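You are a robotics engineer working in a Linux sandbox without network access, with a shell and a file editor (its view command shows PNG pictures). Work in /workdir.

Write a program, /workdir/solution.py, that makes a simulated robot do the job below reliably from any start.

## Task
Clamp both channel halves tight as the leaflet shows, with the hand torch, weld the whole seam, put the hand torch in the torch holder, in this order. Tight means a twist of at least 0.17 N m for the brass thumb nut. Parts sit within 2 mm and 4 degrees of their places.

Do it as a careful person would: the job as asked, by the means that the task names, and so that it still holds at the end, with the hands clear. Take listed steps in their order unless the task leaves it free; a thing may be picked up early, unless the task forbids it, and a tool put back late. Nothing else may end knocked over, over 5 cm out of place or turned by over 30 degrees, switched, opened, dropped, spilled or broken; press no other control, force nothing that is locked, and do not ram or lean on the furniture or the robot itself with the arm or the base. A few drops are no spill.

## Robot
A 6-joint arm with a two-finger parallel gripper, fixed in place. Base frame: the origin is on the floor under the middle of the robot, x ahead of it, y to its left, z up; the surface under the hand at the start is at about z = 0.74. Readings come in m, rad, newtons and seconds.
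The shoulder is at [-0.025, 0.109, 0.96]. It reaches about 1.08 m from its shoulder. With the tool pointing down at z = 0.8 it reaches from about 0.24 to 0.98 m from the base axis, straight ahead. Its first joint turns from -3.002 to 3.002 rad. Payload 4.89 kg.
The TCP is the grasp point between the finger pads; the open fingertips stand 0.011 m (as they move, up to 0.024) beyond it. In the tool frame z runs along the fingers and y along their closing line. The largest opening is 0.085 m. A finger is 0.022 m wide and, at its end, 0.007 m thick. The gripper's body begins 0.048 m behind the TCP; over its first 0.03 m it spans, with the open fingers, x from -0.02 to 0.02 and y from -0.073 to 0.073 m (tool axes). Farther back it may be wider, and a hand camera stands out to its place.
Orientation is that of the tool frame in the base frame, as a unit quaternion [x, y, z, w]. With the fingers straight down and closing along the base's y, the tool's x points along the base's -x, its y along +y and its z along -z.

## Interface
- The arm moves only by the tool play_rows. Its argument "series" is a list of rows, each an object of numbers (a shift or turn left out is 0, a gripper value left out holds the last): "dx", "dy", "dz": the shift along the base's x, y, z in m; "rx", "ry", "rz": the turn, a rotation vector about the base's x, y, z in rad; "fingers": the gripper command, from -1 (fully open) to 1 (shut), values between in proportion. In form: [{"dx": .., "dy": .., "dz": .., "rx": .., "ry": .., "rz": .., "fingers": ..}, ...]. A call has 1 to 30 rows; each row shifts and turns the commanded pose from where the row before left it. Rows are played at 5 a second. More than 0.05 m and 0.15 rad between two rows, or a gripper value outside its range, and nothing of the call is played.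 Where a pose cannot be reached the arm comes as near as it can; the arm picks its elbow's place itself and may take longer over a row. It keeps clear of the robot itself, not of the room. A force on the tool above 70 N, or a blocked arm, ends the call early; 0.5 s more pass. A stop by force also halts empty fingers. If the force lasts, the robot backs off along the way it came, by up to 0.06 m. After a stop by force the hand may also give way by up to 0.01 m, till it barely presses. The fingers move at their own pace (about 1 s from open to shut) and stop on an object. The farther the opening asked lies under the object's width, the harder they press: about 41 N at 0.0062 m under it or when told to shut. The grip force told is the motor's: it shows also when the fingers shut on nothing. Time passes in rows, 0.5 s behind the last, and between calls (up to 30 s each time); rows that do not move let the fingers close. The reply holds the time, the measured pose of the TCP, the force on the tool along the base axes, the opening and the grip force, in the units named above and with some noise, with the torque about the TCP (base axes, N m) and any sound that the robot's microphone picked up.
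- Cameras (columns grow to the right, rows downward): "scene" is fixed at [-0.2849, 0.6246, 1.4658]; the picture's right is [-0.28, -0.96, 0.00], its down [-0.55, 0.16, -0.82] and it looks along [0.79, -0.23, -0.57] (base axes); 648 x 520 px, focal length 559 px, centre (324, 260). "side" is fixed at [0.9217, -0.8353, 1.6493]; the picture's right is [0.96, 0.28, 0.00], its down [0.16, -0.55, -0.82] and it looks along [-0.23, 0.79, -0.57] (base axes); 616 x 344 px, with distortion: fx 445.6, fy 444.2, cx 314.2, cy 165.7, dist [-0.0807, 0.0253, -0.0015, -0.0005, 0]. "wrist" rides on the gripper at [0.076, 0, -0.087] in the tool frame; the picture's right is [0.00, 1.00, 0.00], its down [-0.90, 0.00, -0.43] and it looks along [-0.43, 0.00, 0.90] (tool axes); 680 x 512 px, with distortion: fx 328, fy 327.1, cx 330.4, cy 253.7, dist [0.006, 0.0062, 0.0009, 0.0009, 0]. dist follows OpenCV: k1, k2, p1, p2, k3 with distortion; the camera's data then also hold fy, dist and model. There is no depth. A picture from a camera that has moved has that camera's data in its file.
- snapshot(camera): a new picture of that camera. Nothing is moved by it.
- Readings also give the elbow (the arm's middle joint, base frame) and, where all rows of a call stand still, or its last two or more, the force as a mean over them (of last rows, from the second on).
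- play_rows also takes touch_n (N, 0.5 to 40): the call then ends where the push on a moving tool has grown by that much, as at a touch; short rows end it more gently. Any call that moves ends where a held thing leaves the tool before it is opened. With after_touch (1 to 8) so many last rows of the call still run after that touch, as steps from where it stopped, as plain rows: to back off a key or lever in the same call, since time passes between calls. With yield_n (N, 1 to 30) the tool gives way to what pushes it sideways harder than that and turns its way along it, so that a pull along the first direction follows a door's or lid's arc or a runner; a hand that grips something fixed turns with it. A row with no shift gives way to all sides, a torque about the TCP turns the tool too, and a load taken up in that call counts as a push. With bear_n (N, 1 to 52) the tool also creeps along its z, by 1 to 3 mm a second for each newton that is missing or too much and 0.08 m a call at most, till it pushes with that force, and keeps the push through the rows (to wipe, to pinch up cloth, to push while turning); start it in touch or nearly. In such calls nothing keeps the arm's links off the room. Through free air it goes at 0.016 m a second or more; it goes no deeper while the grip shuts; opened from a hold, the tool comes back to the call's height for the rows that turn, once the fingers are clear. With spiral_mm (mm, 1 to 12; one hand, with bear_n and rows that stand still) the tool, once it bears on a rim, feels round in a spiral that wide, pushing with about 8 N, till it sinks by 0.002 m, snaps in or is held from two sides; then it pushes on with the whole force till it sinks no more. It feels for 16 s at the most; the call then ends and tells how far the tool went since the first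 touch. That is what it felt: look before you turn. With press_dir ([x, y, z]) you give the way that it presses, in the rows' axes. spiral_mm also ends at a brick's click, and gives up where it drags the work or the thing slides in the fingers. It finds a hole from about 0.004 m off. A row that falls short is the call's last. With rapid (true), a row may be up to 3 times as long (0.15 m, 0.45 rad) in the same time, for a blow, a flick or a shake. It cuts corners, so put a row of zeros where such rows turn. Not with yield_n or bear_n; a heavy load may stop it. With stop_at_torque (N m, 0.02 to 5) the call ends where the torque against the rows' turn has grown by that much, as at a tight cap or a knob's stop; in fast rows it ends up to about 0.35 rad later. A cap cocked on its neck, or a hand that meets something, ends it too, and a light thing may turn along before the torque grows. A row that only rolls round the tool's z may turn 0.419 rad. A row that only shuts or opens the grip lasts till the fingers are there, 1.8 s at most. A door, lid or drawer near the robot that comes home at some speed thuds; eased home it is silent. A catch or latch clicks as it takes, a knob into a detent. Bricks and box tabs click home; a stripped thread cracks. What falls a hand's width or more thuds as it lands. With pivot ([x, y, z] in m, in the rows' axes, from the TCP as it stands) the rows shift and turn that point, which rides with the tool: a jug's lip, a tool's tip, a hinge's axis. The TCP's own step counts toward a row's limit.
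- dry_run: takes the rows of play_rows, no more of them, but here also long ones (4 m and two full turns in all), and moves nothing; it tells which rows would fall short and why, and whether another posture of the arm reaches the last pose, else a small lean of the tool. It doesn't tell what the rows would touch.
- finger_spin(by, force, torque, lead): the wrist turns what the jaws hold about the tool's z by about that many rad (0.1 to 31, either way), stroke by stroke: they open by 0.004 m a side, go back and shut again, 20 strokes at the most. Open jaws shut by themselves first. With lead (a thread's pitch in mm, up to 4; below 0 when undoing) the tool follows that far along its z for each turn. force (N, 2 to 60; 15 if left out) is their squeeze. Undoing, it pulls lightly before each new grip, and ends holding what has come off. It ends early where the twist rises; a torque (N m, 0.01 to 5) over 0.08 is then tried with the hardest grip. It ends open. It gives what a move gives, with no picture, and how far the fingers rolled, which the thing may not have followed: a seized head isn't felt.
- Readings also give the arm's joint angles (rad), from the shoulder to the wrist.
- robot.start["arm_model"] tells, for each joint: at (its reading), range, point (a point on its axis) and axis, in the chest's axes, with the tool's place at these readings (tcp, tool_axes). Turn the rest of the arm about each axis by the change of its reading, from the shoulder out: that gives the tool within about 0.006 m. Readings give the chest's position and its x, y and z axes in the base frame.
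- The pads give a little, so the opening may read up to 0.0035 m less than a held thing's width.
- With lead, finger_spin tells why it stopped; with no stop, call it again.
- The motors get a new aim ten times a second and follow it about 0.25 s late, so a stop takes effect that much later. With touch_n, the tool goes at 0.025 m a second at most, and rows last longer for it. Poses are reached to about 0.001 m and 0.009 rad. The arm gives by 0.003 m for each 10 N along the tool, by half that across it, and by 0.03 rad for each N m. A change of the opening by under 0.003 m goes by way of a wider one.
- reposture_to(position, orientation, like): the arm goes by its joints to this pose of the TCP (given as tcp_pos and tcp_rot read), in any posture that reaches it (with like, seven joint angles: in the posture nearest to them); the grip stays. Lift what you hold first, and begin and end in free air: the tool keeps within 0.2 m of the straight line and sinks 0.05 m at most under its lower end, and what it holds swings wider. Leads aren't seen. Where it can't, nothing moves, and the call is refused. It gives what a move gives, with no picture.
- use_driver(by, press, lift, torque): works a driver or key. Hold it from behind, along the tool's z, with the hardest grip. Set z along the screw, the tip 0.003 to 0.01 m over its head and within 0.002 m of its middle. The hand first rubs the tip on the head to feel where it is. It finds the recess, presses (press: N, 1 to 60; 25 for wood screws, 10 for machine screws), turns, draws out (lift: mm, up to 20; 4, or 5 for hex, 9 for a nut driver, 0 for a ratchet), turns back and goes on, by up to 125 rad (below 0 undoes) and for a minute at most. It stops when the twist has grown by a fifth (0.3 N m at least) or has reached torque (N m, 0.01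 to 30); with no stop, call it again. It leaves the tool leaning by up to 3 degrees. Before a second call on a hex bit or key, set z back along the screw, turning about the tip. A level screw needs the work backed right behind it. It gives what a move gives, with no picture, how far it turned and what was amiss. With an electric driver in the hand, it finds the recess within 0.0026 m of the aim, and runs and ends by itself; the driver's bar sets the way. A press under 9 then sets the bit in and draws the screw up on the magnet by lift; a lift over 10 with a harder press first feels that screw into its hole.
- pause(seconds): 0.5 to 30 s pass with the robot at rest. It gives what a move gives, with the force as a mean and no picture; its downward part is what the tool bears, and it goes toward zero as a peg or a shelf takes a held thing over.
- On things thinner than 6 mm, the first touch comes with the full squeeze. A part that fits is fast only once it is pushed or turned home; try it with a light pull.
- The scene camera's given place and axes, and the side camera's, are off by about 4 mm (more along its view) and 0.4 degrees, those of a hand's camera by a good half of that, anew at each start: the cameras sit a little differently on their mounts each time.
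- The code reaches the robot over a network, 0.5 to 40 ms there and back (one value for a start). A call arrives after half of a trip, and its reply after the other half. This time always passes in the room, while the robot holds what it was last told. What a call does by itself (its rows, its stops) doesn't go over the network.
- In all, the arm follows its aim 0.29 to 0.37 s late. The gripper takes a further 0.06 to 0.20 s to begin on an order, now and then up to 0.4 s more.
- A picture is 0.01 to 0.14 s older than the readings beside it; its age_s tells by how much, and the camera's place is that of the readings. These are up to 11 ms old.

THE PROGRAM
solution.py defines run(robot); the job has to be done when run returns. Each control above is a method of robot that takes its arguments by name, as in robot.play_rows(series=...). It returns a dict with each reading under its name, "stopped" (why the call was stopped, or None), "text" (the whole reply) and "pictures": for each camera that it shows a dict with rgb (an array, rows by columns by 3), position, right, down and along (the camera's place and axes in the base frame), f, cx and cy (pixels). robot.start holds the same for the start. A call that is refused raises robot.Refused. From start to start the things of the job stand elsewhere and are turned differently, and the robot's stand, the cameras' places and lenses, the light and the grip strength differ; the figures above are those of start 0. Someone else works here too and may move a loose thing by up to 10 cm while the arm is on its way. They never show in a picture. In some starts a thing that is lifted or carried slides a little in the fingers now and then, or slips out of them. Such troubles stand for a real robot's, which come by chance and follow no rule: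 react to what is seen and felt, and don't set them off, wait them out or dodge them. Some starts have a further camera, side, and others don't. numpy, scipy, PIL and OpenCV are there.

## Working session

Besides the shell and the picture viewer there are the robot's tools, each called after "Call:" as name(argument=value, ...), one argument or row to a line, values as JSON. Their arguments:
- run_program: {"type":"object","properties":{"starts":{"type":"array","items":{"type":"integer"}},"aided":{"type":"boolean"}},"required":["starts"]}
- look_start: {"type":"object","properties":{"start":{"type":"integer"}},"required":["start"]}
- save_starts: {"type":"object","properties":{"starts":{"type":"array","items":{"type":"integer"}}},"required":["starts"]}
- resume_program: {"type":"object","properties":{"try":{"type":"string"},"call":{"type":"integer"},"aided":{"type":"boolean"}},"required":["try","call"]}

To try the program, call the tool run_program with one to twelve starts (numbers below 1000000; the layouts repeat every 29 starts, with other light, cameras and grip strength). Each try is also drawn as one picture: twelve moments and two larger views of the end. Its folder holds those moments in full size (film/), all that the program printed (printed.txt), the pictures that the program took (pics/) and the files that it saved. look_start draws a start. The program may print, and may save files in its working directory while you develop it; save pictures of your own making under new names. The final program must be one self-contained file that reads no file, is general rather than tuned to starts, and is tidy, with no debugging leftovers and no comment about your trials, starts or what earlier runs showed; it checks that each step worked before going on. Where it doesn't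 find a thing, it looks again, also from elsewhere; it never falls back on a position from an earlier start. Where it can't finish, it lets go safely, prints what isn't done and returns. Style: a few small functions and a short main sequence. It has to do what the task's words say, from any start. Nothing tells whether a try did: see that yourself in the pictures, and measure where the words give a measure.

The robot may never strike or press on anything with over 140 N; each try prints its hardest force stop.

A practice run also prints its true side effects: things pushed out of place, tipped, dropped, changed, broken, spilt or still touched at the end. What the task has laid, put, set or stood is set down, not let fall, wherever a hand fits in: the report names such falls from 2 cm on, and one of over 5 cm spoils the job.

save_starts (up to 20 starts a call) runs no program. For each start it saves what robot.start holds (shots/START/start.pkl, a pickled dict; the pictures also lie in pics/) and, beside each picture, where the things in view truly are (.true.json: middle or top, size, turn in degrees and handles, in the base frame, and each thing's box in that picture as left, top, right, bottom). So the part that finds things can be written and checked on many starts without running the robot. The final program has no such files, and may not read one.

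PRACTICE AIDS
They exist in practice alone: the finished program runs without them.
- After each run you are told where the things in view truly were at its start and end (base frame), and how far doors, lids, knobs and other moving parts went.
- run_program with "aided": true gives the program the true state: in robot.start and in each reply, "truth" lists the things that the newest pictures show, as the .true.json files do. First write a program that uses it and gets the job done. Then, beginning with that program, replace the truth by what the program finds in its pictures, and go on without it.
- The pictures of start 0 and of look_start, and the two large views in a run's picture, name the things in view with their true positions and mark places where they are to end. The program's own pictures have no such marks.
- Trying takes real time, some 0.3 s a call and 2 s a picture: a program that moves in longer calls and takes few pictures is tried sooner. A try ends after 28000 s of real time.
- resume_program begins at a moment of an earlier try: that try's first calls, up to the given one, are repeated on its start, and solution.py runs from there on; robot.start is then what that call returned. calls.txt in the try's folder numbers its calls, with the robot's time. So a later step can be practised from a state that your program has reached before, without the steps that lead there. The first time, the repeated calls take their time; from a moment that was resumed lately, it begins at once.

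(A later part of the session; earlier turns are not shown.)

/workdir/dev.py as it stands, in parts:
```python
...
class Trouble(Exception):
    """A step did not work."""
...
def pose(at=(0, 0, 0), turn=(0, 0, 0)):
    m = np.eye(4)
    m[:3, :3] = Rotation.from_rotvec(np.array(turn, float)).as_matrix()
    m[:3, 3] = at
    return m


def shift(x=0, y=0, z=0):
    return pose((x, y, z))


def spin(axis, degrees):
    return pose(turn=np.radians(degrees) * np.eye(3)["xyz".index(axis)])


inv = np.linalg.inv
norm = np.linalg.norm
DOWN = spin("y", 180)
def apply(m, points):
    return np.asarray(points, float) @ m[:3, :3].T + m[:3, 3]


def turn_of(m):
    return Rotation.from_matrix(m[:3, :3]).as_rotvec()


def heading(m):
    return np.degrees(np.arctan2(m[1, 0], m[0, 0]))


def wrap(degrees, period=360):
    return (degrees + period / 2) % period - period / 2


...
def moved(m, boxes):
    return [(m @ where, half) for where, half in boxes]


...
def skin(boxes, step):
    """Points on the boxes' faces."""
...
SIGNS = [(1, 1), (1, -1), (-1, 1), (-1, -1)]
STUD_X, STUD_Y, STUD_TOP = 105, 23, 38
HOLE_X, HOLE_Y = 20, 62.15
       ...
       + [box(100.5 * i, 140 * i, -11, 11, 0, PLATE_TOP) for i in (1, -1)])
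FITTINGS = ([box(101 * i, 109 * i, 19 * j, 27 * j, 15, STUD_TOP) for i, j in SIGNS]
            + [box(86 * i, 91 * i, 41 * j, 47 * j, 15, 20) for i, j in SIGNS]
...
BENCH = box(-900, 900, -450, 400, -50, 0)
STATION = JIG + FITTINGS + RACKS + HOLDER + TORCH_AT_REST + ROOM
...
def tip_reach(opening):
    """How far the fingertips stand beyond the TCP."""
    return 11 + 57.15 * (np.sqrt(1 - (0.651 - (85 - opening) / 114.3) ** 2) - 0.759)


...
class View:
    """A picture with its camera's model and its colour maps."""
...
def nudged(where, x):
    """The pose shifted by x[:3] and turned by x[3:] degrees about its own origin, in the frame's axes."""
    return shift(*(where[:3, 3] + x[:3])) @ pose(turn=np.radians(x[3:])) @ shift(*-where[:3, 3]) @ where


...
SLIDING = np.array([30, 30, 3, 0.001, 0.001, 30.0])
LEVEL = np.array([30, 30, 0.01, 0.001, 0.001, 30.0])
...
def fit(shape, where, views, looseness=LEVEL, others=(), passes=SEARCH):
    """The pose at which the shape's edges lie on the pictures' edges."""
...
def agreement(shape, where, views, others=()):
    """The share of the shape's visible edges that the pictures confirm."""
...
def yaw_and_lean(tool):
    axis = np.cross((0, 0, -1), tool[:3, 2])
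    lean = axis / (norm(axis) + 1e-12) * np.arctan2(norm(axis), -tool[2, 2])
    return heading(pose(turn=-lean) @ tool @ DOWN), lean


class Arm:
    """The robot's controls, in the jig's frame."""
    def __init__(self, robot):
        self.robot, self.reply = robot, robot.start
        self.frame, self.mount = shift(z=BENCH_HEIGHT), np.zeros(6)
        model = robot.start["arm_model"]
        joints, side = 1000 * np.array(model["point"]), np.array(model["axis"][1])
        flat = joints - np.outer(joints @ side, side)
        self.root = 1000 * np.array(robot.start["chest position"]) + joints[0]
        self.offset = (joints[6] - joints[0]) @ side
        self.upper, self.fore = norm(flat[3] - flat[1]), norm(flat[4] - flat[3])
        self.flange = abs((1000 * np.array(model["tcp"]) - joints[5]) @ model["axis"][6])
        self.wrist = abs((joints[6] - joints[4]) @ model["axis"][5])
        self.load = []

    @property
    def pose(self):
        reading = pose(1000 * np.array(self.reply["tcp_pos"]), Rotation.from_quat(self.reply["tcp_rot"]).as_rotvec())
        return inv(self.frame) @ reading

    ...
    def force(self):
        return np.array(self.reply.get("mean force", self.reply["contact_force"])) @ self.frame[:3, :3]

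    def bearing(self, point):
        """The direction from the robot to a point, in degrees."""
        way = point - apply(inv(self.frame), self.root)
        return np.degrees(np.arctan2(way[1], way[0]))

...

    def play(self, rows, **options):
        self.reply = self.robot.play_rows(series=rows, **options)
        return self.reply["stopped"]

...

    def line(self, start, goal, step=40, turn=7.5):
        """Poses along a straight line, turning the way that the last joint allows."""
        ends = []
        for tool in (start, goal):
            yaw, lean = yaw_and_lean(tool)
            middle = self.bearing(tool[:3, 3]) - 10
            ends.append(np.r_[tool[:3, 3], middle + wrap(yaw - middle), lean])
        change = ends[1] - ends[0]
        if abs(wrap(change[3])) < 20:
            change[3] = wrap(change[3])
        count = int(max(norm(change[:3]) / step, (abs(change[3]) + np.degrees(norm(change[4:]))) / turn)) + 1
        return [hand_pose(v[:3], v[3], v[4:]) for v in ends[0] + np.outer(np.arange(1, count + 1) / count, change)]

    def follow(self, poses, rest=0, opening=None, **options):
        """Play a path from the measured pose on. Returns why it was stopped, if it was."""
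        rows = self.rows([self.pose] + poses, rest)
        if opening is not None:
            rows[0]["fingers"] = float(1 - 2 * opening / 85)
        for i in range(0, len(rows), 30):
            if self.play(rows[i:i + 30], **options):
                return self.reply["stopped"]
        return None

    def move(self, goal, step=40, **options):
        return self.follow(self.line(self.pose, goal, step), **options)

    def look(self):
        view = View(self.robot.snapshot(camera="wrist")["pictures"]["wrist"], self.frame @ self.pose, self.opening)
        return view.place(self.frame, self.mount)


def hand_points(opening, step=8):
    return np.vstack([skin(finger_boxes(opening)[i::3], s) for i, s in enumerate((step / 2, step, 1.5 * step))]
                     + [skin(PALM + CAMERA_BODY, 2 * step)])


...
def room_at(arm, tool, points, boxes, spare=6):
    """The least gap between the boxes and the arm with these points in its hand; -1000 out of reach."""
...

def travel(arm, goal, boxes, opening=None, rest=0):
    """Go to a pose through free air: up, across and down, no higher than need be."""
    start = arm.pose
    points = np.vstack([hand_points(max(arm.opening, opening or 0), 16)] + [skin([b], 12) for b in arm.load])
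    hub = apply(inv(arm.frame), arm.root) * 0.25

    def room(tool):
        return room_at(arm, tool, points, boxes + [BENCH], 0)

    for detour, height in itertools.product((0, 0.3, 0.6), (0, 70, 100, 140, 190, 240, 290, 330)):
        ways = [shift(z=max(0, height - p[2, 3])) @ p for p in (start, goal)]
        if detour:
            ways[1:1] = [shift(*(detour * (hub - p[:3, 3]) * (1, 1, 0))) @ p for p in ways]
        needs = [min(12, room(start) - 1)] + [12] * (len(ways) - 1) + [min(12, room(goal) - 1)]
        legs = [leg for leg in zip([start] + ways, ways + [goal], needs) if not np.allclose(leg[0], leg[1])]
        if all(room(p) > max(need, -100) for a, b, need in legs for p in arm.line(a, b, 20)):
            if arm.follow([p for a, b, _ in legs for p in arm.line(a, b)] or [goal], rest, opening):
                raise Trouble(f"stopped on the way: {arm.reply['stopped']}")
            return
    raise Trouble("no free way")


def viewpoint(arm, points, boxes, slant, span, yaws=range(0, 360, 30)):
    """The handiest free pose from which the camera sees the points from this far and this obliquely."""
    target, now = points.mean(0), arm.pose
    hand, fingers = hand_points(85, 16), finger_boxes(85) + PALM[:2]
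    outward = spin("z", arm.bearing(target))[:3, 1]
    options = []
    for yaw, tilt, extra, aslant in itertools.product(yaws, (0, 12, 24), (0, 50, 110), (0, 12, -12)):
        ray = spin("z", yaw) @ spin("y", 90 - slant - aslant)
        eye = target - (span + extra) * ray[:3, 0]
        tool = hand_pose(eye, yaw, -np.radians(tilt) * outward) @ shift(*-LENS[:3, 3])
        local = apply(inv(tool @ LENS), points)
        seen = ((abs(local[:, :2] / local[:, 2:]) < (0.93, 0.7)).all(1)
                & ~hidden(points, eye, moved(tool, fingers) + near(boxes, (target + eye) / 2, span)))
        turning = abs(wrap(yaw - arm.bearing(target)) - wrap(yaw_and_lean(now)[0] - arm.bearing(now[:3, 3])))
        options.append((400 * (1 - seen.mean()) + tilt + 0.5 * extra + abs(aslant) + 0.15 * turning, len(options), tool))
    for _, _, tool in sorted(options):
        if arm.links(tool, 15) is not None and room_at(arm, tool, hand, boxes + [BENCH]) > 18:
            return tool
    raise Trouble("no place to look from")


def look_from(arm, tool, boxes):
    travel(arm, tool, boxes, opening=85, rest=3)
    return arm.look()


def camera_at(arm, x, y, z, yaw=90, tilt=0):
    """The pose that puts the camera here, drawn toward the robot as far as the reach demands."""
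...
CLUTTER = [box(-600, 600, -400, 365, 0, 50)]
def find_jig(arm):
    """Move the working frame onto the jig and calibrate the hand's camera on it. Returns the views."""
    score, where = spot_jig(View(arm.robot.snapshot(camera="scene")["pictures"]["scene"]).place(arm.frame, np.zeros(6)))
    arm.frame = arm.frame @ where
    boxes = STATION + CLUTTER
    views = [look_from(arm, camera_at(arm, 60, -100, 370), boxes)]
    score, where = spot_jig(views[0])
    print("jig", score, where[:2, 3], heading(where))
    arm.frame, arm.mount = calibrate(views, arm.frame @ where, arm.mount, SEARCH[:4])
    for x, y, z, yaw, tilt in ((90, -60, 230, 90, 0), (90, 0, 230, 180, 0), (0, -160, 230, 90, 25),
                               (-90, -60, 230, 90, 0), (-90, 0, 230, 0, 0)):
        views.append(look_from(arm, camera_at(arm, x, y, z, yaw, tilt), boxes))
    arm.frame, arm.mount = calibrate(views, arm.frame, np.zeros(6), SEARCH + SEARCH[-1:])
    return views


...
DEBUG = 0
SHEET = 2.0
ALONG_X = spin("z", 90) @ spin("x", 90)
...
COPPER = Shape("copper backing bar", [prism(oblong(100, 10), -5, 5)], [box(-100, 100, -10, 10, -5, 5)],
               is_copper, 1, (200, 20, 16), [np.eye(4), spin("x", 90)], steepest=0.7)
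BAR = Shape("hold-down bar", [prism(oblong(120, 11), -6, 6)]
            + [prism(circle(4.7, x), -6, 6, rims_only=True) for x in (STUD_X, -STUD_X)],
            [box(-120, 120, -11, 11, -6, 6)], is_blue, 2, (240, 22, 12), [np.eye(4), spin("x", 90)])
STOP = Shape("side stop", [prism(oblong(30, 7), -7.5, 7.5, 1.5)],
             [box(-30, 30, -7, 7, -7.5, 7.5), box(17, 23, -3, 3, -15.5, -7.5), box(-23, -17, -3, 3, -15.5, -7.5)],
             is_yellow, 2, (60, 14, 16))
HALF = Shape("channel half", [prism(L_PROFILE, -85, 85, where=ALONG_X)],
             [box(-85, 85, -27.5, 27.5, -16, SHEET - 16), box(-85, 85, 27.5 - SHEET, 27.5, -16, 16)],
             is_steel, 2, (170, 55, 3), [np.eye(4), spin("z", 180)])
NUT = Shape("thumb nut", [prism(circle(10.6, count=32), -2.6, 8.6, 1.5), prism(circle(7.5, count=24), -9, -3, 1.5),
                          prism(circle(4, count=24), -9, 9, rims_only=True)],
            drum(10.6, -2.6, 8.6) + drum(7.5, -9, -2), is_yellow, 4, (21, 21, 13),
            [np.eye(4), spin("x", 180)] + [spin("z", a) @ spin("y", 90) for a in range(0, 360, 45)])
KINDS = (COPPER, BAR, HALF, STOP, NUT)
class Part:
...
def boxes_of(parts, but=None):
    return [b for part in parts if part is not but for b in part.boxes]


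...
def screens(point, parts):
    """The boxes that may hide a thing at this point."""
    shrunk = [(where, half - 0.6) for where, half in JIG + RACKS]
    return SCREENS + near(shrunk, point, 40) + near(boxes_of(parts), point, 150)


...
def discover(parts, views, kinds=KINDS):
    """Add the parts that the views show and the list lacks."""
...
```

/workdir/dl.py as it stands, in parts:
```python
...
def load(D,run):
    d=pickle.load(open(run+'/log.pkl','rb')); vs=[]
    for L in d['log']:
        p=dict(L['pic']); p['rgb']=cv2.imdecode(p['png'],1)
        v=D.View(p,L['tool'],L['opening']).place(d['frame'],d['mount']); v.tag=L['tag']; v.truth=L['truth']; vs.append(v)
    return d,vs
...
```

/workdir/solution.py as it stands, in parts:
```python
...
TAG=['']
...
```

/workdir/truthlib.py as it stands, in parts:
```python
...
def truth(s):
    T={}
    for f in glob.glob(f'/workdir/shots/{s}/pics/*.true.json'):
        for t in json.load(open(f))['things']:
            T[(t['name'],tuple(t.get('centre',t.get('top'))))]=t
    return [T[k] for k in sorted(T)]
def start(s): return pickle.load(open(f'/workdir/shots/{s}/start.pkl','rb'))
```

```bash
cd /workdir && cat > lay.py <<'E'
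import dev as D; from dev import *; from truthlib import *
key={'copper':COPPER,'blue':BAR,'steel':HALF,'side':STOP,'brass':NUT}
def layout(s):
    T=truth(s); j=[t for t in T if t['name']=='seam jig'][0]; tor=[t for t in T if t['name']=='hand torch'][0]
    F=pose((1e3*j['centre'][0],1e3*j['centre'][1],740))@spin('z',j['yaw'])
    if apply(inv(F),1e3*np.array(tor['centre']))[0]<0: F=F@spin('z',180)
    out=[]
    for t in T:
        sh=key.get(t['name'].split()[0])
        if sh: out.append((sh,inv(F)@pose(1e3*np.array(t['centre']))@spin('z',t['yaw']),t['tilt']))
    return F,out
if __name__=='__main__':
    for s in range(29):
        F,o=layout(s); r=apply(inv(F),(0,0,0))
        print(s,f"R{r[0]:.0f},{r[1]:.0f}",' '.join(f"{sh.name.split()[-1][0].upper()}{m[0,3]:.0f},{m[1,3]:.0f},{m[2,3]:.0f}"+(f"y{wrap(heading(m),180):.0f}" if sh is not NUT else '')+(f"T{t}" if t else '') for sh,m,t in o if sh is not COPPER))
E
sed -i 's/^SHEET = 2.0/SHEET = 3.0/; s/circle(4.7, x)/circle(4.5, x)/' src/e_parts.py; sed -i 's/STUD_X, STUD_Y, STUD_TOP = 105, 23, 38/STUD_X, STUD_Y, STUD_TOP = 105, 24, 38/; s/19 \* j, 27 \* j, 15, STUD_TOP/20 * j, 28 * j, 15, STUD_TOP/' src/a_geom.py; cat src/[a-e]_*.py > dev.py; python3 lay.py
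```

```text
0 R-200,-665 B-327,29,6y-10 B-280,116,18y0 N-100,-98,9 N67,-153,9 N-4,-4,14 N316,-155,9 S154,-153,11y32 S431,84,11y-4 H-275,-267,16y69 H-288,-85,16y-23
1 R-200,-665 B-216,-291,6y48 B-280,64,18y0 N-87,-1,16T15 N99,-130,9 N166,-142,9 N282,-158,9 S225,115,15y0 S476,47,11y-76 H-289,-9,16y-5 H32,-248,16y-9
2 R-150,-665 B5,-157,6y-2 B-280,116,18y0 N400,-87,9 N167,-13,11T90 N-62,-1,16T15 N163,54,11T90 S217,-176,11y-47 S291,-15,11y-82 H-328,-191,16y7 H-238,-17,16y3
3 R-150,-665 B-402,-70,6y-17 B-280,116,18y0 N209,-120,9 N347,-120,9 N231,67,21 N409,-39,9 S202,-231,11y62 S33,220,11y49 H-281,-209,16y5 H74,-228,16y3
4 R-200,-715 B-280,64,18y0 B-280,116,18y0 N36,-155,9 N94,-148,9 N291,-130,9 N367,-129,9 S185,-119,11y10 S44,202,11y56 H-105,-223,16y-82 H-322,-80,16y11
5 R-50,-765 B-192,-259,6y23 B-280,116,18y0 N361,-125,9 N298,-87,9 N165,-35,9 N-39,-1,16T15 S126,-151,11y-49 S406,120,11y69 H-300,-102,16y0 H-281,-10,16y-1
6 R-100,-665 B-281,54,18y1 B-280,116,18y0 N202,-170,9 N-67,108,11T90 N301,-96,9 N158,53,9 S89,-130,11y32 S462,-16,11y-50 H-146,-221,16y-41 H-288,-59,16y26
7 R-100,-715 B-279,64,18y0 B-280,116,18y0 N152,-125,9 N218,-179,9 N217,37,21 N407,-16,9 S66,-183,11y49 S-34,225,11y77 H-297,-17,16y13 H-164,-116,16y-2
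8 R-0,-815 B-315,17,6y-2 B-280,116,18y0 N240,-73,21 N223,-18,21 N215,74,21 N40,224,9 S153,-15,11y81 S225,115,15y0 H112,-242,16y3 H-256,-132,16y-3
9 R-100,-665 B-272,-66,6y1 B-280,64,18y0 N-9,-9,16T90 N122,-98,9 N221,-49,21 N216,13,21 S362,-175,11y-74 S437,-20,11y42 H-262,-202,16y59 H-260,-2,16y-2
10 R-100,-715 B-330,-4,6y5 B-280,116,18y0 N71,-125,9 N267,-118,9 N35,-107,9 N153,-36,9 S338,-165,11y-49 S439,-76,11y58 H-235,-278,16y-37 H-206,-141,16y-12
11 R-100,-765 B-298,-1,6y-1 B-280,116,18y0 N166,-77,11T90 N296,-144,9 N200,-43,21 N288,50,9 S212,-178,11y-75 S225,115,15y0 H-279,-175,16y77 H-93,-200,16y80
12 R-250,-665 B-286,23,6y5 B-280,116,18y0 N-38,-150,9 N-21,-99,9 N299,-91,11T90 N418,-12,9 S54,-171,11y84 S-60,227,11y80 H-93,-280,16y7 H-294,-141,16y-29
13 R-150,-665 B-280,64,18y0 B-281,117,18y3 N176,-183,9 N100,-168,9 N339,-123,9 N299,-2,12T161 S159,-94,11y70 S350,132,11y14 H-78,-201,16y48 H-321,-16,16y-19
14 R-100,-665 B-281,64,18y0 B-280,116,18y0 N-107,-138,9 N91,-156,9 N197,-179,9 N433,21,9 S35,-118,11y-3 S377,-177,11y-67 H-233,-151,16y-66 H-263,-14,16y0
15 R-50,-665 B-280,64,18y0 B-280,116,18y0 N243,5,21 N198,74,21 N390,-108,9 N413,11,9 S251,-173,11y-50 S151,-13,11y-87 H-114,-244,16y74 H-245,-59,16y-14
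16 R-151,-715 B-281,64,18y0 B-280,116,18y0 N21,-112,9 N-6,12,16T90 N251,-172,9 N228,6,21 S52,202,11y54 S464,6,11y-6 H-190,-151,16y11 H-298,-14,16y-9
17 R150,-665 B-345,-39,6y-3 B-343,34,6y-10 N258,-153,9 N105,-112,9 N162,37,11T90 N213,41,21 S169,-155,11y51 S-19,228,11y-22 H-183,-283,16y-1 H-309,-139,16y-20
18 R-100,-765 B-344,76,18y0 B-332,129,18y0 N147,-175,9 N-10,-161,9 N297,-100,11T90 N162,48,9 S58,-120,11y2 S443,45,11y-1 H-220,-241,16y-19 H-314,-54,16y-34
19 R-100,-765 B-280,64,18y0 B-280,116,18y0 N-81,-147,9 N338,-144,9 N436,-26,9 N53,196,9 S141,-193,11y-44 S265,-135,11y25 H-250,-248,16y80 H-319,-26,16y5
20 R-100,-665 B-280,64,18y0 B-313,122,18y-8 N259,-167,9 N282,-133,9T180 N229,-7,21 N9,11,14 S199,-163,11y71 S168,-12,11y87 H71,-162,16y-12 H-338,-64,16y-62
21 R-100,-715 B-172,-197,6y-17 B-280,116,18y0 N20,-164,9 N28,-1,16T14 N243,-45,21 N206,33,21 S207,-176,11y38 S466,-56,11y13 H-369,-151,16y-73 H-290,-10,16y-4
22 R-50,-765 B-370,68,16y7T5 B-280,116,18y0 N100,-140,9 N199,-122,9 N65,-97,9 N163,-24,9 S461,-32,11y-83 S128,250,11y-59 H-164,-250,16y-75 H-290,-93,16y2
23 R-100,-715 B-318,-31,6y-1 B-280,116,18y0 N158,-77,9 N223,-42,21 N298,-112,12T162 N291,6,9 S20,197,11y-27 S452,-6,11y75 H-223,-185,16y78 H-10,-242,16y-6
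24 R-151,-715 B-153,-59,6y-90 B-280,116,18y0 N89,-136,9 N28,0,16T14 N333,-128,9 N49,196,9 S8,-167,11y-18 S280,-175,11y-55 H-303,-235,16y-90 H-281,-21,16y-20
25 R-150,-665 B-279,64,18y0 B-280,116,18y0 N-99,-143,9 N25,-114,9 N168,-76,11T90 N50,105,11T90 S267,-177,11y36 S291,-103,11y-88 H-223,-209,16y83 H-277,-30,16y-8
26 R-150,-765 B-280,64,18y0 B-280,116,18y0 N96,-172,9 N279,-155,9 N227,-116,11T90 N437,-35,9 S225,65,15y0 S-27,224,11y-59 H-224,-159,16y-66 H-296,-13,16y7
27 R-100,-665 B-281,64,18y0 B-280,116,18y0 N247,-76,21 N213,45,21 N297,-3,11T90 N390,35,9 S134,-192,11y0 S224,115,15y0 H-187,-194,16y58 H-316,-11,16y5
28 R-200,-665 B-280,64,18y0 B-280,116,18y0 N34,-171,9 N66,-127,9 N392,-110,9 N228,60,21 S-47,212,11y0 S225,115,15y0 H-352,-74,16y-26 H-100,-230,16y-30
```

```bash
cd /workdir && cat runs/006_start9/calls.txt | head -12; ls runs/006_start9 runs/006_start9/pics | head -30; tail -8 runs/006_start9/printed.txt; python3 - <<'E'
import pickle
s=pickle.load(open('shots/4/start.pkl','rb')); print(s.keys()); print(s['text'][:1500])
E
```

```text
1 0.0 s snapshot
2 6.2 s play_rows
3 6.2 s snapshot
4 12.1 s play_rows
5 12.1 s snapshot
6 15.9 s play_rows
7 16.0 s snapshot
8 20.4 s play_rows
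9 20.4 s snapshot
10 22.5 s play_rows
11 22.5 s snapshot
12 26.4 s play_rows
runs/006_start9:
calls.txt
film
film.png
log.pkl
pics
printed.txt
solution.py

runs/006_start9/pics:
000_scene.json
000_scene.png
000_side.json
000_side.png
000_wrist.json
000_wrist.png
001_scene.json
001_scene.png
004_wrist.json
004_wrist.png
007_wrist.json
007_wrist.png
009_wrist.json
009_wrist.png
012_wrist.json
012_wrist.png
014_wrist.json
014_wrist.png
017_wrist.json
017_wrist.png
jig 0.90823007 [-5.  0.] 0.0
[540.9  400.77 739.99] -44.9668799598083 [-1.45  2.65 11.56 -0.15 -0.46  0.03]
corr [-0.53 -0.44  0.21] [ 0.11 -0.23 -0.  ] [0.908, 0.613, 0.0, 1.391, 2.004, 1.569, -0.932]
corr [ 0.44 -0.59  0.21] [-0.  0. -0.] [0.908, 0.613, 0.0, 1.393, 2.004, 1.569, -0.934]
corr [-0.51  0.6  -0.79] [ 0.09 -0.07  0.  ] [0.909, 0.611, 0.0, 1.391, 2.002, 1.571, -0.932]
corr [ 0.49 -0.78  0.41] [0.03 0.41 0.  ] [0.909, 0.616, 0.0, 1.386, 1.997, 1.578, -0.93]
corr [-0.46  0.41  0.11] [-0.07 -0.09 -0.  ] [0.909, 0.613, 0.0, 1.391, 2.004, 1.571, -0.932]
corr [ 0.56  0.48 -0.88] [ 0.09 -0.07  0.  ] [0.908, 0.609, 0.0, 1.393, 2.004, 1.571, -0.932]
dict_keys(['stopped', 'text', 'clock', 'tcp_pos', 'tcp_rot', 'contact_force', 'moment', 'gripper_width', 'grasp_force', 'joint angles', 'elbow', 'chest position', 'chest axes', 'pictures', 'arm_model'])
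clock: 0.0
tcp_pos: [0.3368, -0.3419, 1.008]
tcp_rot: [-0.001, 1.0, -0.001, 0.0]
contact_force: [0.4, 0.1, 1.4]
moment: [-0.02, 0.02, -0.04]
gripper_width: 0.0852
grasp_force: 0.1
joint angles: [-1.199, -0.119, 0.0, 2.033, 1.915, 1.571, -1.201]
elbow: [0.0479, 0.0492, 1.382]
chest position: [-0.0, 0.0002, 0.9601]
chest axes: [[1.0, 0.0, 0.0], [0.0, 1.0, 0.0], [0.0, 0.0, 1.0]]
```

```bash
cd /workdir && python3 - <<'E'
p='src/d_arm.py'; s=open(p).read()
s=s.replace('''        self.load = []

    @property
    def pose(self):''','''        self.told_aim = self.frame @ self.pose
        self.held = None

    @property
    def aim(self):
        """The pose that the arm was last told to hold."""
        return inv(self.frame) @ self.told_aim

    @property
    def pose(self):''')
old=s[s.index("    def play(self"):s.index("    def line(self")]
new='''    def call(self, control, **arguments):
        """Use a control that leaves the arm wherever it ends."""
        self.reply = getattr(self.robot, control)(**arguments)
        self.told_aim = self.frame @ self.pose
        return self.reply["stopped"]

'''
s=s.replace(old,new)
old=s[s.index("    def follow(self"):s.index("    def look(self")]
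new='''    def follow(self, poses, rest=0, opening=None, **options):
        """Play a path from the present aim on. Returns why it was stopped, if it was."""
        path = [self.told_aim] + [self.frame @ p for p in poses]
        path += path[-1:] * rest
        steps = [np.r_[(b[:3, 3] - a[:3, 3]) / 1000, turn_of(b @ inv(a))] for a, b in zip(path, path[1:])]
        rows = [dict(zip(("dx", "dy", "dz", "rx", "ry", "rz"), map(float, step))) for step in steps]
        if opening is not None:
            rows[0]["fingers"] = float(np.clip(1 - 2 * opening / 85, -1, 1))
        for i in range(0, len(rows), 30):
            if self.call("play_rows", series=rows[i:i + 30], **options):
                return self.reply["stopped"]
        if not {"bear_n", "yield_n"} & set(options):
            self.told_aim = path[-1]
        return None

    def move(self, goal, step=40, **options):
        return self.follow(self.line(self.aim, goal, step), **options)

    def fingers(self, opening):
        self.follow([], 1, opening)

'''
s=s.replace(old,new)
old=s[s.index("def travel("):s.index("def viewpoint(")]
new='''HEIGHTS = (0, 55, 70, 85, 105, 140, 190, 240, 290, 330)
CROSSINGS = [(450, -200), (250, -200), (0, -170), (-250, -120), (210, 0)]


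def routes(start, goal, hub):
    """Ways from one pose to another, as lists of corners: the low and short ones first."""
    ways = []
    for height in HEIGHTS:
        first, last = (shift(z=max(0, height - p[2, 3])) @ p for p in (start, goal))
        places = CROSSINGS + [(first[:2, 3] + last[:2, 3]) / 2 * (1 - k) + k * hub[:2] for k in (0.15, 0.3)]
        vias = [[]] + [[shift(*place - p[:2, 3], max(first[2, 3], last[2, 3]) - p[2, 3]) @ p]
                       for place in places for p in (first, last)]
        for via in vias:
            way = [start, first] + via + [last, goal]
            length = norm(np.diff([p[:3, 3] for p in way], axis=0), axis=1).sum()
            ways.append((length + 4 * height + 30 * len(via), len(ways), way))
    return [way for _, _, way in sorted(ways)]


def travel(arm, goal, boxes, opening=None, rest=0):
    """Go to a pose through free air: up, across and down, no higher than need be."""
    start = arm.aim
    points = hand_points(max(arm.opening, opening or 0), 16)
    if arm.held:
        points = np.vstack([points, apply(arm.held.grip, skin(arm.held.shape.solids, 10))])

    def room(tool):
        return room_at(arm, tool, points, boxes + [BENCH], 0)

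    ends = [max(min(10, room(p) - 1.5), -100) for p in (start, goal)]
    for way in routes(start, goal, apply(inv(arm.frame), arm.root)):
        needs = [ends[0]] + [10] * (len(way) - 3) + [ends[1]]
        legs = [leg for leg in zip(way, way[1:], needs) if not np.allclose(leg[0], leg[1])]
        checks = [(p, need) for a, b, need in legs for p in arm.line(a, b, 15, 6)]
        if all(room(p) > need for first in (3, 1, 0, 2) for p, need in checks[first::4]):
            if arm.follow([p for a, b, _ in legs for p in arm.line(a, b)] or [goal], rest, opening):
                raise Trouble(f"stopped on the way: {arm.reply['stopped']}")
            return
    raise Trouble("no free way")


'''
s=s.replace(old,new)
s=s.replace('''    print("jig", score, where[:2, 3], heading(where))\n''','')
open(p,'w').write(s)
E
cat > src/f_grasp.py <<'E'


# ---------------------------------------------------------------- choosing a grasp

class Grasp:
    """A way to hold a shape: the tool's pose in the shape's frame and the width between the pads."""

    def __init__(self, hold, width, cost, square):
        self.hold, self.width, self.cost, self.square = hold, width, cost, square


def pinches(frames, width, depths, offsets, pitches, cost=0):
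    """Grasps that close along each frame's y. The first depth and offset are the ones liked best."""
    grasps = []
    for frame, flip, depth, offset, pitch in itertools.product(frames, (0, 180), depths, offsets, pitches):
        hold = frame @ spin("z", flip) @ spin("y", pitch) @ DOWN @ shift(offset, 0, depth - tip_reach(width))
        price = cost + 3 * abs(depth - depths[0]) + abs(offset - offsets[0]) + 0.3 * abs(wrap(pitch, 90))
        grasps.append(Grasp(hold, width, price, hold[2, 2] < -0.999))
    return grasps


PITCHES = (0, 12, -12, 24, -24, 36, -36)
ALL_ROUND = range(-180, 180, 9)
GRASPS = {
    COPPER: pinches([np.eye(4)], 20, (3,), (6, 0), PITCHES),
    BAR: pinches([np.eye(4)], 22, (3.5, 0), (13, 0, -20, 35), PITCHES),
    HALF: pinches([shift(0, 27.5 - SHEET / 2, 16)], SHEET, (14,), (0, 18, -18), PITCHES),
    STOP: (pinches([np.eye(4)], 14, (5, 1.5), (0, 8, -8, 16, -16), PITCHES)
           + pinches([spin("z", 90)], 60, (5, 1.5), (0, 6, -6), ALL_ROUND, 25)),
    NUT: (pinches([shift(z=3) @ spin("z", a) for a in range(0, 180, 15)], 22, (5, 2), (0, 4, -4), ALL_ROUND)
          + pinches([spin("z", a) @ spin("x", 90) for a in range(0, 360, 15)], 18, (5, 1, -2), (0, 4, -4), (0,), 20)),
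}
HANDS = {}


def clearance(arm, tool, opening, boxes, back=(0, 20, 45)):
    """The least gap around the hand as it comes in to this pose along its fingers."""
    points = HANDS.setdefault(round(opening), None)
    if points is None:
        points = HANDS[round(opening)] = hand_points(opening, 6)
    gap = 1e3
    for b in back:
        gap = min(gap, room_at(arm, tool @ shift(z=-b), points, boxes))
        if gap < 0.5:
            break
    return gap


def best_opening(arm, where, shape, grasp, boxes):
    """The gap that the fingers have around a part held like this, and the opening that leaves the most."""
    tool = where @ grasp.hold
    shut = clearance(arm, tool, grasp.width, boxes + [BENCH], (0,))
    if shut < 0.5:
        return shut, grasp.width
    around = boxes + moved(where, shape.solids) + [shift(z=-10) @ BENCH[0:1][0] for _ in ()]
    return max((min(clearance(arm, tool, opening, around), 3 * shut), opening)
               for opening in np.minimum(grasp.width + np.array([5, 9, 16]), 85))


def options(arm, part, boxes, grasps):
    """The grasps that the hand can take on the part, with their openings: the better ones first."""
    ranked = []
    for grasp in grasps:
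        tool = part.where @ grasp.hold
        if tool[2, 2] < -np.cos(np.radians(52)) and abs(tool[2, 1]) < 0.35:
            yaw, lean = yaw_and_lean(tool)
            price = grasp.cost + 8 * norm(lean) + 30 * abs(tool[2, 1]) + abs(wrap(yaw - arm.bearing(part.at))) / 40
            ranked.append((price, len(ranked), grasp))
    ranked.sort(key=lambda r: r[:2])
    gaps = {}
    for need in (3.5, 1.8, 0.8):
        for _, index, grasp in ranked:
            if index not in gaps:
                gaps[index] = best_opening(arm, part.where, part.shape, grasp, boxes)
            if gaps[index] and gaps[index][0] >= need:
                yield grasp, gaps[index][1]
                gaps[index] = None
E
sed -i 's/ + \[shift(z=-10) @ BENCH\[0:1\]\[0\] for _ in ()\]//' src/f_grasp.py
cat src/[a-f]_*.py > dev.py
cat > t8.py <<'E'
import dev as D; from dev import *; from lay import layout; from truthlib import *; import time,sys
np.set_printoptions(precision=1,suppress=True,linewidth=200)
class R: pass
def world(s):
    r=R(); r.start=start(s); arm=Arm(r); F,o=layout(s); arm.frame=F
    parts=[Part(sh,m@shift(z=4*(sh is STOP))@spin('y',t if sh is NUT else 0)) for sh,m,t in o]
    return arm,parts
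if __name__=='__main__':
  for s in range(29):
    arm,parts=world(s); t0=time.time(); out=[]
    for p in parts:
        boxes=STATION+boxes_of(parts,p)
        g=next(options(arm,p,boxes,[g for g in GRASPS[p.shape] if g.square]),None)
        if g is None:
            g=next(options(arm,p,boxes,GRASPS[p.shape]),None)
            out.append(f"{p.shape.name}{p.at} "+('NONE' if g is None else f"lean {np.degrees(norm(yaw_and_lean(p.where@g[0].hold)[1])):.0f} w{g[0].width} o{g[1]}"))
        elif g[1]-g[0].width<9 or g[0].cost>5: out.append(f"({p.shape.name}{p.at} c{g[0].cost:.0f} o{g[1]})")
    print(s,round(time.time()-t0,1),*out)
E
python3 t8.py
```

```text
0 1.5 side stop[430.6  84.1  15. ] NONE
1 13.1 hold-down bar[-215.7 -290.6    6. ] lean 24 w22 o38 thumb nut[-87.   -0.7  16. ] lean 29 w22 o27 (side stop[224.9 114.6  19. ] c10 o30) (side stop[475.9  47.4  15. ] c16 o30)
2 24.4 thumb nut[400. -87.   9.] lean 27 w22 o38 thumb nut[167. -13.  11.] lean 30 w18 o34 thumb nut[-62.  -1.  16.] lean 6 w22 o38 thumb nut[163.  54.  11.] lean 0 w18 o27 side stop[291. -15.  15.] lean 36 w60 o76
3 6.1 thumb nut[ 347.2 -119.5    9. ] lean 27 w22 o38 thumb nut[409.4 -38.9   9. ] lean 18 w22 o38
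4 6.3 thumb nut[ 367. -129.    9.] lean 27 w22 o31 (side stop[ 185. -119.   15.] c31 o76)
5 34.2 thumb nut[ 361. -125.    9.] lean 27 w22 o38 thumb nut[298. -87.   9.] lean 27 w22 o38 thumb nut[165. -35.   9.] lean 36 w22 o38 thumb nut[-39.  -1.  16.] lean 6 w22 o38 side stop[406. 120.  15.] NONE
6 5.9 thumb nut[-67.2 108.2  11. ] lean 30 w18 o34 thumb nut[301.2 -96.2   9. ] lean 27 w22 o38
7 1.8 thumb nut[407.3 -15.6   9. ] lean 18 w22 o38
8 1.7 thumb nut[ 40. 224.   9.] lean 18 w22 o38 (side stop[153. -15.  15.] c42 o76) (side stop[225. 115.  19.] c10 o23)
9 7.3 thumb nut[-9.2 -9.2 16. ] lean 0 w18 o34 (side stop[437.  -19.8  15. ] c25 o76)
10 1.7
11 12.1 thumb nut[166.2 -77.1  11. ] lean 30 w18 o34 thumb nut[287.8  50.2   9. ] lean 27 w22 o31 (side stop[224.9 114.6  19. ] c10 o30)
12 3.5 thumb nut[299. -91.  11.] lean 30 w18 o34 thumb nut[418. -12.   9.] lean 18 w22 o38 channel half[ -93. -280.   16.] lean 12 w3.0 o19.0
13 15.9 thumb nut[ 339. -123.    9.] lean 27 w22 o38 thumb nut[299.  -2.  12.] lean 26 w22 o27 (side stop[159. -94.  15.] c16 o30) side stop[350. 132.  15.] NONE
14 0.6
15 6.4 thumb nut[ 389.6 -108.2    9. ] lean 27 w22 o38 thumb nut[413.   11.3   9. ] lean 18 w22 o38 (side stop[150.6 -13.4  15. ] c42 o76)
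16 6.3 thumb nut[-6.4 12.  16. ] lean 0 w18 o34
17 3.0 (hold-down bar[-343.   34.    6.] c22 o38) thumb nut[162.  37.  11.] lean 0 w18 o34
18 2.6 thumb nut[ 297. -100.   11.] lean 30 w18 o34 side stop[443.  45.  15.] lean 9 w60 o76
19 1.4 (side stop[ 265. -135.   15.] c8 o30)
20 7.6 thumb nut[ 282. -133.    9.] lean 0 w22 o38 (thumb nut[ 9. 11. 14.] c4 o27) (side stop[168. -12.  15.] c36 o76)
21 17.6 thumb nut[27.6 -0.7 16. ] lean 5 w22 o38
22 3.1 (hold-down bar[-280.  116.   18.] c10 o27) side stop[128. 250.  15.] lean 24 w14 o30
23 11.1 thumb nut[ 298.4 -111.7   12. ] lean 27 w22 o31 thumb nut[290.6   6.4   9. ] lean 27 w22 o38
24 4.4 hold-down bar[-152.7  -59.4    6. ] lean 36 w22 o38 (thumb nut[28.3  0.  16. ] c9 o38) thumb nut[ 333. -128.    9.] lean 27 w22 o31
25 8.2 thumb nut[167.6 -75.7  11. ] lean 45 w18 o27 thumb nut[ 50.2 105.4  11. ] lean 15 w18 o34 side stop[ 290.6 -102.5   15. ] lean 24 w14 o30
26 1.9 thumb nut[ 227. -116.   11.] lean 0 w18 o34 (side stop[225.  65.  19.] c10 o30) side stop[-27. 224.  15.] lean 12 w14 o30
27 8.1 thumb nut[297.   -2.8  11. ] lean 30 w18 o34 thumb nut[390.3  35.4   9. ] lean 27 w22 o38 (side stop[224.2 115.3  19. ] c10 o30)
28 2.9 thumb nut[ 392.4 -109.6    9. ] lean 27 w22 o38 (side stop[224.9 114.6  19. ] c10 o30)
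```

```bash
cd /workdir && cat > src/g_hand.py <<'E'


# ---------------------------------------------------------------- picking and placing

def obstacles(parts, but=None):
    return STATION + boxes_of(parts, but)


def align(arm, goal, tries=5):
    """Bring the measured pose close to the goal. Returns the aim's offset that does so."""
    offset = np.zeros(6)
    for i in range(tries):
        if arm.move(nudged(goal, offset), rest=1):
            raise Trouble("stopped in free air")
        miss = np.r_[goal[:3, 3] - arm.pose[:3, 3], np.degrees(turn_of(goal @ inv(arm.pose)))]
        LOG("align", miss)
        if (abs(miss) < (0.35, 0.35, 0.8, 0.3, 0.3, 0.12)).all():
            break
        offset += miss * (0.8 if i == 0 else 0.45)
    return offset


def in_hand(arm):
    """Measure where the held part lies between the fingers."""
    part = arm.held
    if abs(arm.opening - part.width + 1) > 3:
        raise Trouble(f"the {part.shape.name} is not in the fingers")
    view = arm.look().place(arm.frame @ arm.pose, arm.mount)
    grip = fit(part.shape, part.grip, [view], np.array([10, 0.5, 3, 1, 5, 1.0]))
    score = agreement(part.shape, grip, [view])
    LOG("in hand", grip[:3, 3] - part.grip[:3, 3], np.degrees(turn_of(grip @ inv(part.grip))), score)
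    if score > 0.4:
        part.grip = grip
    part.where = arm.pose @ part.grip


def grab(arm, parts, part, grasp, opening):
    """Come in along the fingers, close them on the part and lift it."""
    tool = part.where @ grasp.hold
    if arm.move(tool @ shift(z=-18), opening=opening, rest=1) or arm.move(tool, 6, touch_n=12):
        raise Trouble(f"the fingers met something by the {part.shape.name}")
    LOG("at grasp", arm.pose[:3, 3] - tool[:3, 3], arm.force)
    part.grip, part.width = inv(arm.pose) @ part.where, grasp.width
    part.grip[1, 3] = inv(grasp.hold)[1, 3]
    arm.fingers(0)
    LOG("shut", arm.opening, arm.force)
    arm.held = part
    arm.move(shift(z=14) @ arm.aim, 7, rest=2)
    LOG("lifted", arm.opening, arm.force)


def let_go(arm, opening):
    part, arm.held = arm.held, None
    part.where = arm.pose @ part.grip
    arm.fingers(opening)
    arm.move(arm.aim @ shift(z=-40), 14)
E
cat > src/x_dev.py <<'E'


import pickle,os,time
np.set_printoptions(precision=2,suppress=True,linewidth=200)
VIEWS=[]; TAG=['']; CALLS=[0]; FULL=[]
def LOG(*a):
    s=' '.join(f'{x:.2f}' if isinstance(x,(float,np.floating)) else str(x) for x in a)
    FULL.append(f'[{CALLS[0]}] '+s)
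class Spy:
    def __init__(s,r): s._r=r; s.start=r.start; s.Refused=r.Refused
    def __getattr__(s,n):
        f=getattr(s._r,n)
        def g(**k):
            r=f(**k); CALLS[0]+=1
            if n!='snapshot':
                extra=[l for l in r['text'].split('\n') if not l.startswith(('clock','tcp_','contact_force','moment','gripper_w','grasp_f','joint an','elbow','chest','mean force'))]
                o={a:b for a,b in k.items() if a!='series'}
                if o or r['stopped'] or len(extra)>1: LOG('  >',n,o,'t',r.get('clock'),'F',r['contact_force'],'M',r['moment'],'w',r['gripper_width'],'|',' / '.join(extra)[:420])
            return r
        return g
def _look(self):
    rep=self.robot.snapshot(camera="wrist"); pic=rep["pictures"]["wrist"]
    d={k:v for k,v in pic.items() if k!='rgb'}; d['png']=cv2.imencode('.png',pic['rgb'])[1]
    VIEWS.append(dict(pic=d,tool=self.frame@self.pose,opening=self.opening,truth=rep.get('truth'),tag=(CALLS[0],TAG[0])))
    return View(pic,self.frame@self.pose,self.opening).place(self.frame,self.mount)
Arm.look=_look
STATES={}
def checkpoint(arm,parts,name):
    STATES[CALLS[0]]=dict(arm={k:v for k,v in arm.__dict__.items() if k not in('robot','reply','held')},parts=[(p.shape.name,{k:v for k,v in p.__dict__.items() if k not in('shape','views')}) for p in parts],held=parts.index(arm.held) if arm.held else None)
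    LOG('== checkpoint',name,'cpu',time.process_time())
def restore(robot,run,call):
    st=pickle.load(open(f'/workdir/runs/{run}/states.pkl','rb'))[call]; CALLS[0]=call
    arm=Arm.__new__(Arm); arm.__dict__.update(st['arm']); arm.robot=robot; arm.reply=robot.start
    parts=[]
    for n,dd in st['parts']:
        p=Part([k for k in KINDS if k.name==n][0],dd['where']); p.__dict__.update(dd); parts.append(p)
    arm.held=None if st['held'] is None else parts[st['held']]
    return arm,parts
def dump(arm):
    pickle.dump(dict(log=VIEWS,frame=arm.frame,mount=arm.mount),open('log.pkl','wb'))
    pickle.dump(STATES,open('states.pkl','wb')); open('full.txt','w').write('\n'.join(FULL)+'\n')
E
cat > src/y_exp.py <<'E'
def survey(arm):
    views=find_jig(arm)
    for x,y in ((-300,-70),(-300,-300),(0,-300),(250,-260),(450,-200),(450,-40),(220,-20),(0,30)):
        views.append(look_from(arm,camera_at(arm,x,y,350),STATION+CLUTTER))
    parts=[]; discover(parts,views)
    for p in parts: LOG(p.shape.name,p.at,heading(p.where),p.score)
    return parts
def put(arm,parts,part,goals,rim,**kw):
    TAG[0]=part.shape.name
    boxes=obstacles(parts,part)
    for grasp,opening in options(arm,part,boxes,[g for g in GRASPS[part.shape] if g.square and g.width<50]):
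        ok=[g for g in goals if best_opening(arm,g,part.shape,grasp,boxes)[0]>0.5]
        if ok: break
    else: raise Trouble('no grasp')
    goal=min(ok,key=lambda g:abs(wrap(heading(g)-heading(part.where))))
    view=look_from(arm,part.where@grasp.hold@shift(z=-60),obstacles(parts))
    w=fit(part.shape,part.where,[view],LEVEL,screens(part.at,[p for p in parts if p is not part]))
    LOG('hover',w[:3,3]-part.at,heading(w)-heading(part.where),agreement(part.shape,w,[view])); part.where=w
    grab(arm,parts,part,grasp,opening)
    travel(arm,shift(z=rim+8)@goal@inv(part.grip),boxes,rest=2)
    in_hand(arm)
    checkpoint(arm,parts,'over '+part.shape.name)
    if part.shape is HALF:
        inward=shift(y=-2.5*np.sign(goal[1,3]))
        align(arm,inward@shift(z=rim+2)@goal@inv(part.grip))
        arm.move(shift(z=-rim)@arm.aim,3,touch_n=5)
        LOG('down',(inv(goal)@arm.pose@part.grip)[:3,3],arm.force)
        arm.move(inv(inward)@inv(inward)@arm.aim,1,touch_n=4)
        LOG('out',(inv(goal)@arm.pose@part.grip)[:3,3],arm.force)
        arm.move(shift(z=-6)@arm.aim,1,touch_n=6)
    else:
        align(arm,shift(z=rim+1.5)@goal@inv(part.grip))
        arm.follow([],5,bear_n=10,spiral_mm=3)
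    e=inv(goal)@arm.pose@part.grip
    LOG('seated',e[:3,3],np.degrees(turn_of(e)),arm.force)
    arm.look()
    if part.shape is NUT: return
    let_go(arm,best_opening(arm,goal,part.shape,grasp,boxes)[1])
    arm.follow([],2,85)
    view=arm.look(); w=fit(part.shape,part.where,[view],SLIDING,screens(part.at,[p for p in parts if p is not part])); e=inv(goal)@w
    LOG('check',e[:3,3],np.degrees(turn_of(e)),agreement(part.shape,w,[view])); part.placed=True
    checkpoint(arm,parts,'placed '+part.shape.name)
def free(parts,shape): return [p for p in parts if p.shape is shape and not p.placed][0]
def both(m): return [m,m@spin('z',180)]
def run(robot):
    robot=Spy(robot); arm=Arm(robot)
    try:
        parts=survey(arm); checkpoint(arm,parts,'survey')
        put(arm,parts,free(parts,COPPER),both(shift(z=10)),10)
        for j in (1,-1): put(arm,parts,free(parts,STOP),both(shift(0,HOLE_Y*j,22.5)),8)
        for j in (1,-1): put(arm,parts,free(parts,HALF),[shift(0,27.5*j,31)@spin('z',90-90*j)],16)
        for j in (1,-1): put(arm,parts,free(parts,BAR),both(shift(0,24*j,24)),20)
    finally: dump(arm)
E
cat > mk.sh <<'E'
cat src/[a-w]_*.py > dev.py; echo 'def LOG(*a): pass' >> dev.py
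cat src/[a-w]_*.py src/x_dev.py src/${1:-y_exp}.py > solution.py
E
sh mk.sh; python3 -c "import solution"
```

```text
(no output)
```

Call:
run_program(
  starts=[14],
)

```text
start 14: the program crashed; ended at 261 s after 153 calls; force stops 0; side effects: none; picture: runs/007_start14/film.png
truly, at the start (base frame, m): copper backing bar middle [0.637, 0.495, 0.757], turned -45.0 degrees; side stop middle [0.482, 0.291, 0.751], turned 132.0 degrees; steel channel half middle [0.269, 0.457, 0.756], turned 69.0 degrees; blue hold-down bar middle [0.388, 0.643, 0.758], turned -45.0 degrees; side stop middle [0.682, 0.007, 0.751], turned -112.0 degrees; steel channel half middle [0.345, 0.575, 0.756], turned -45.0 degrees; blue hold-down bar middle [0.425, 0.679, 0.758], turned -45.0 degrees; brass thumb nut middle [0.495, 0.225, 0.749], turned -32.0 degrees; brass thumb nut middle [0.554, 0.133, 0.749], turned 62.0 degrees; brass thumb nut middle [0.368, 0.377, 0.749], turned 158.0 degrees; brass thumb nut middle [0.862, 0.108, 0.749], turned -57.0 degrees; hand torch middle [0.786, 0.156, 0.829], turned -45.0 degrees; seam jig middle [0.541, 0.399, 0.759], turned -45.0 degrees; torch holder top [0.771, 0.141, 0.747], turned -45.0 degrees
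truly, at the end (base frame, m): copper backing bar middle [0.54, 0.4, 0.75], turned -45.0 degrees; side stop middle [0.497, 0.355, 0.758], turned 135.0 degrees; steel channel half middle [0.561, 0.419, 0.771], turned -45.0 degrees; blue hold-down bar middle [0.558, 0.417, 0.764], turned -45.0 degrees; side stop middle [0.585, 0.444, 0.758], turned -45.0 degrees; steel channel half middle [0.521, 0.38, 0.771], turned 135.0 degrees; blue hold-down bar middle [0.432, 0.687, 0.758], turned -45.0 degrees; brass thumb nut middle [0.495, 0.225, 0.749], turned -32.0 degrees; brass thumb nut middle [0.554, 0.133, 0.749], turned 62.0 degrees; brass thumb nut middle [0.368, 0.377, 0.749], turned 158.0 degrees; brass thumb nut middle [0.862, 0.108, 0.749], turned -57.0 degrees; hand torch middle [0.786, 0.156, 0.829], turned -45.0 degrees; seam jig middle [0.541, 0.399, 0.759], turned -45.0 degrees; torch holder top [0.771, 0.141, 0.747], turned -45.0 degrees; hand torch cable middle [0.851, 0.403, 0.773]
Traceback (most recent call last):
  File "solution.py", line 1037, in run
    for j in (1,-1): put(arm,parts,free(parts,BAR),both(shift(0,24*j,24)),20)
                     ~~~^^^^^^^^^^^^^^^^^^^^^^^^^^^^^^^^^^^^^^^^^^^^^^^^^^^^^
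  File "solution.py", line 1006, in put
    in_hand(arm)
    ~~~~~~~^^^^^
  File "solution.py", line 915, in in_hand
    raise Trouble(f"the {part.shape.name} is not in the fingers")
<run_path>.Trouble: the hold-down bar is not in the fingers
```

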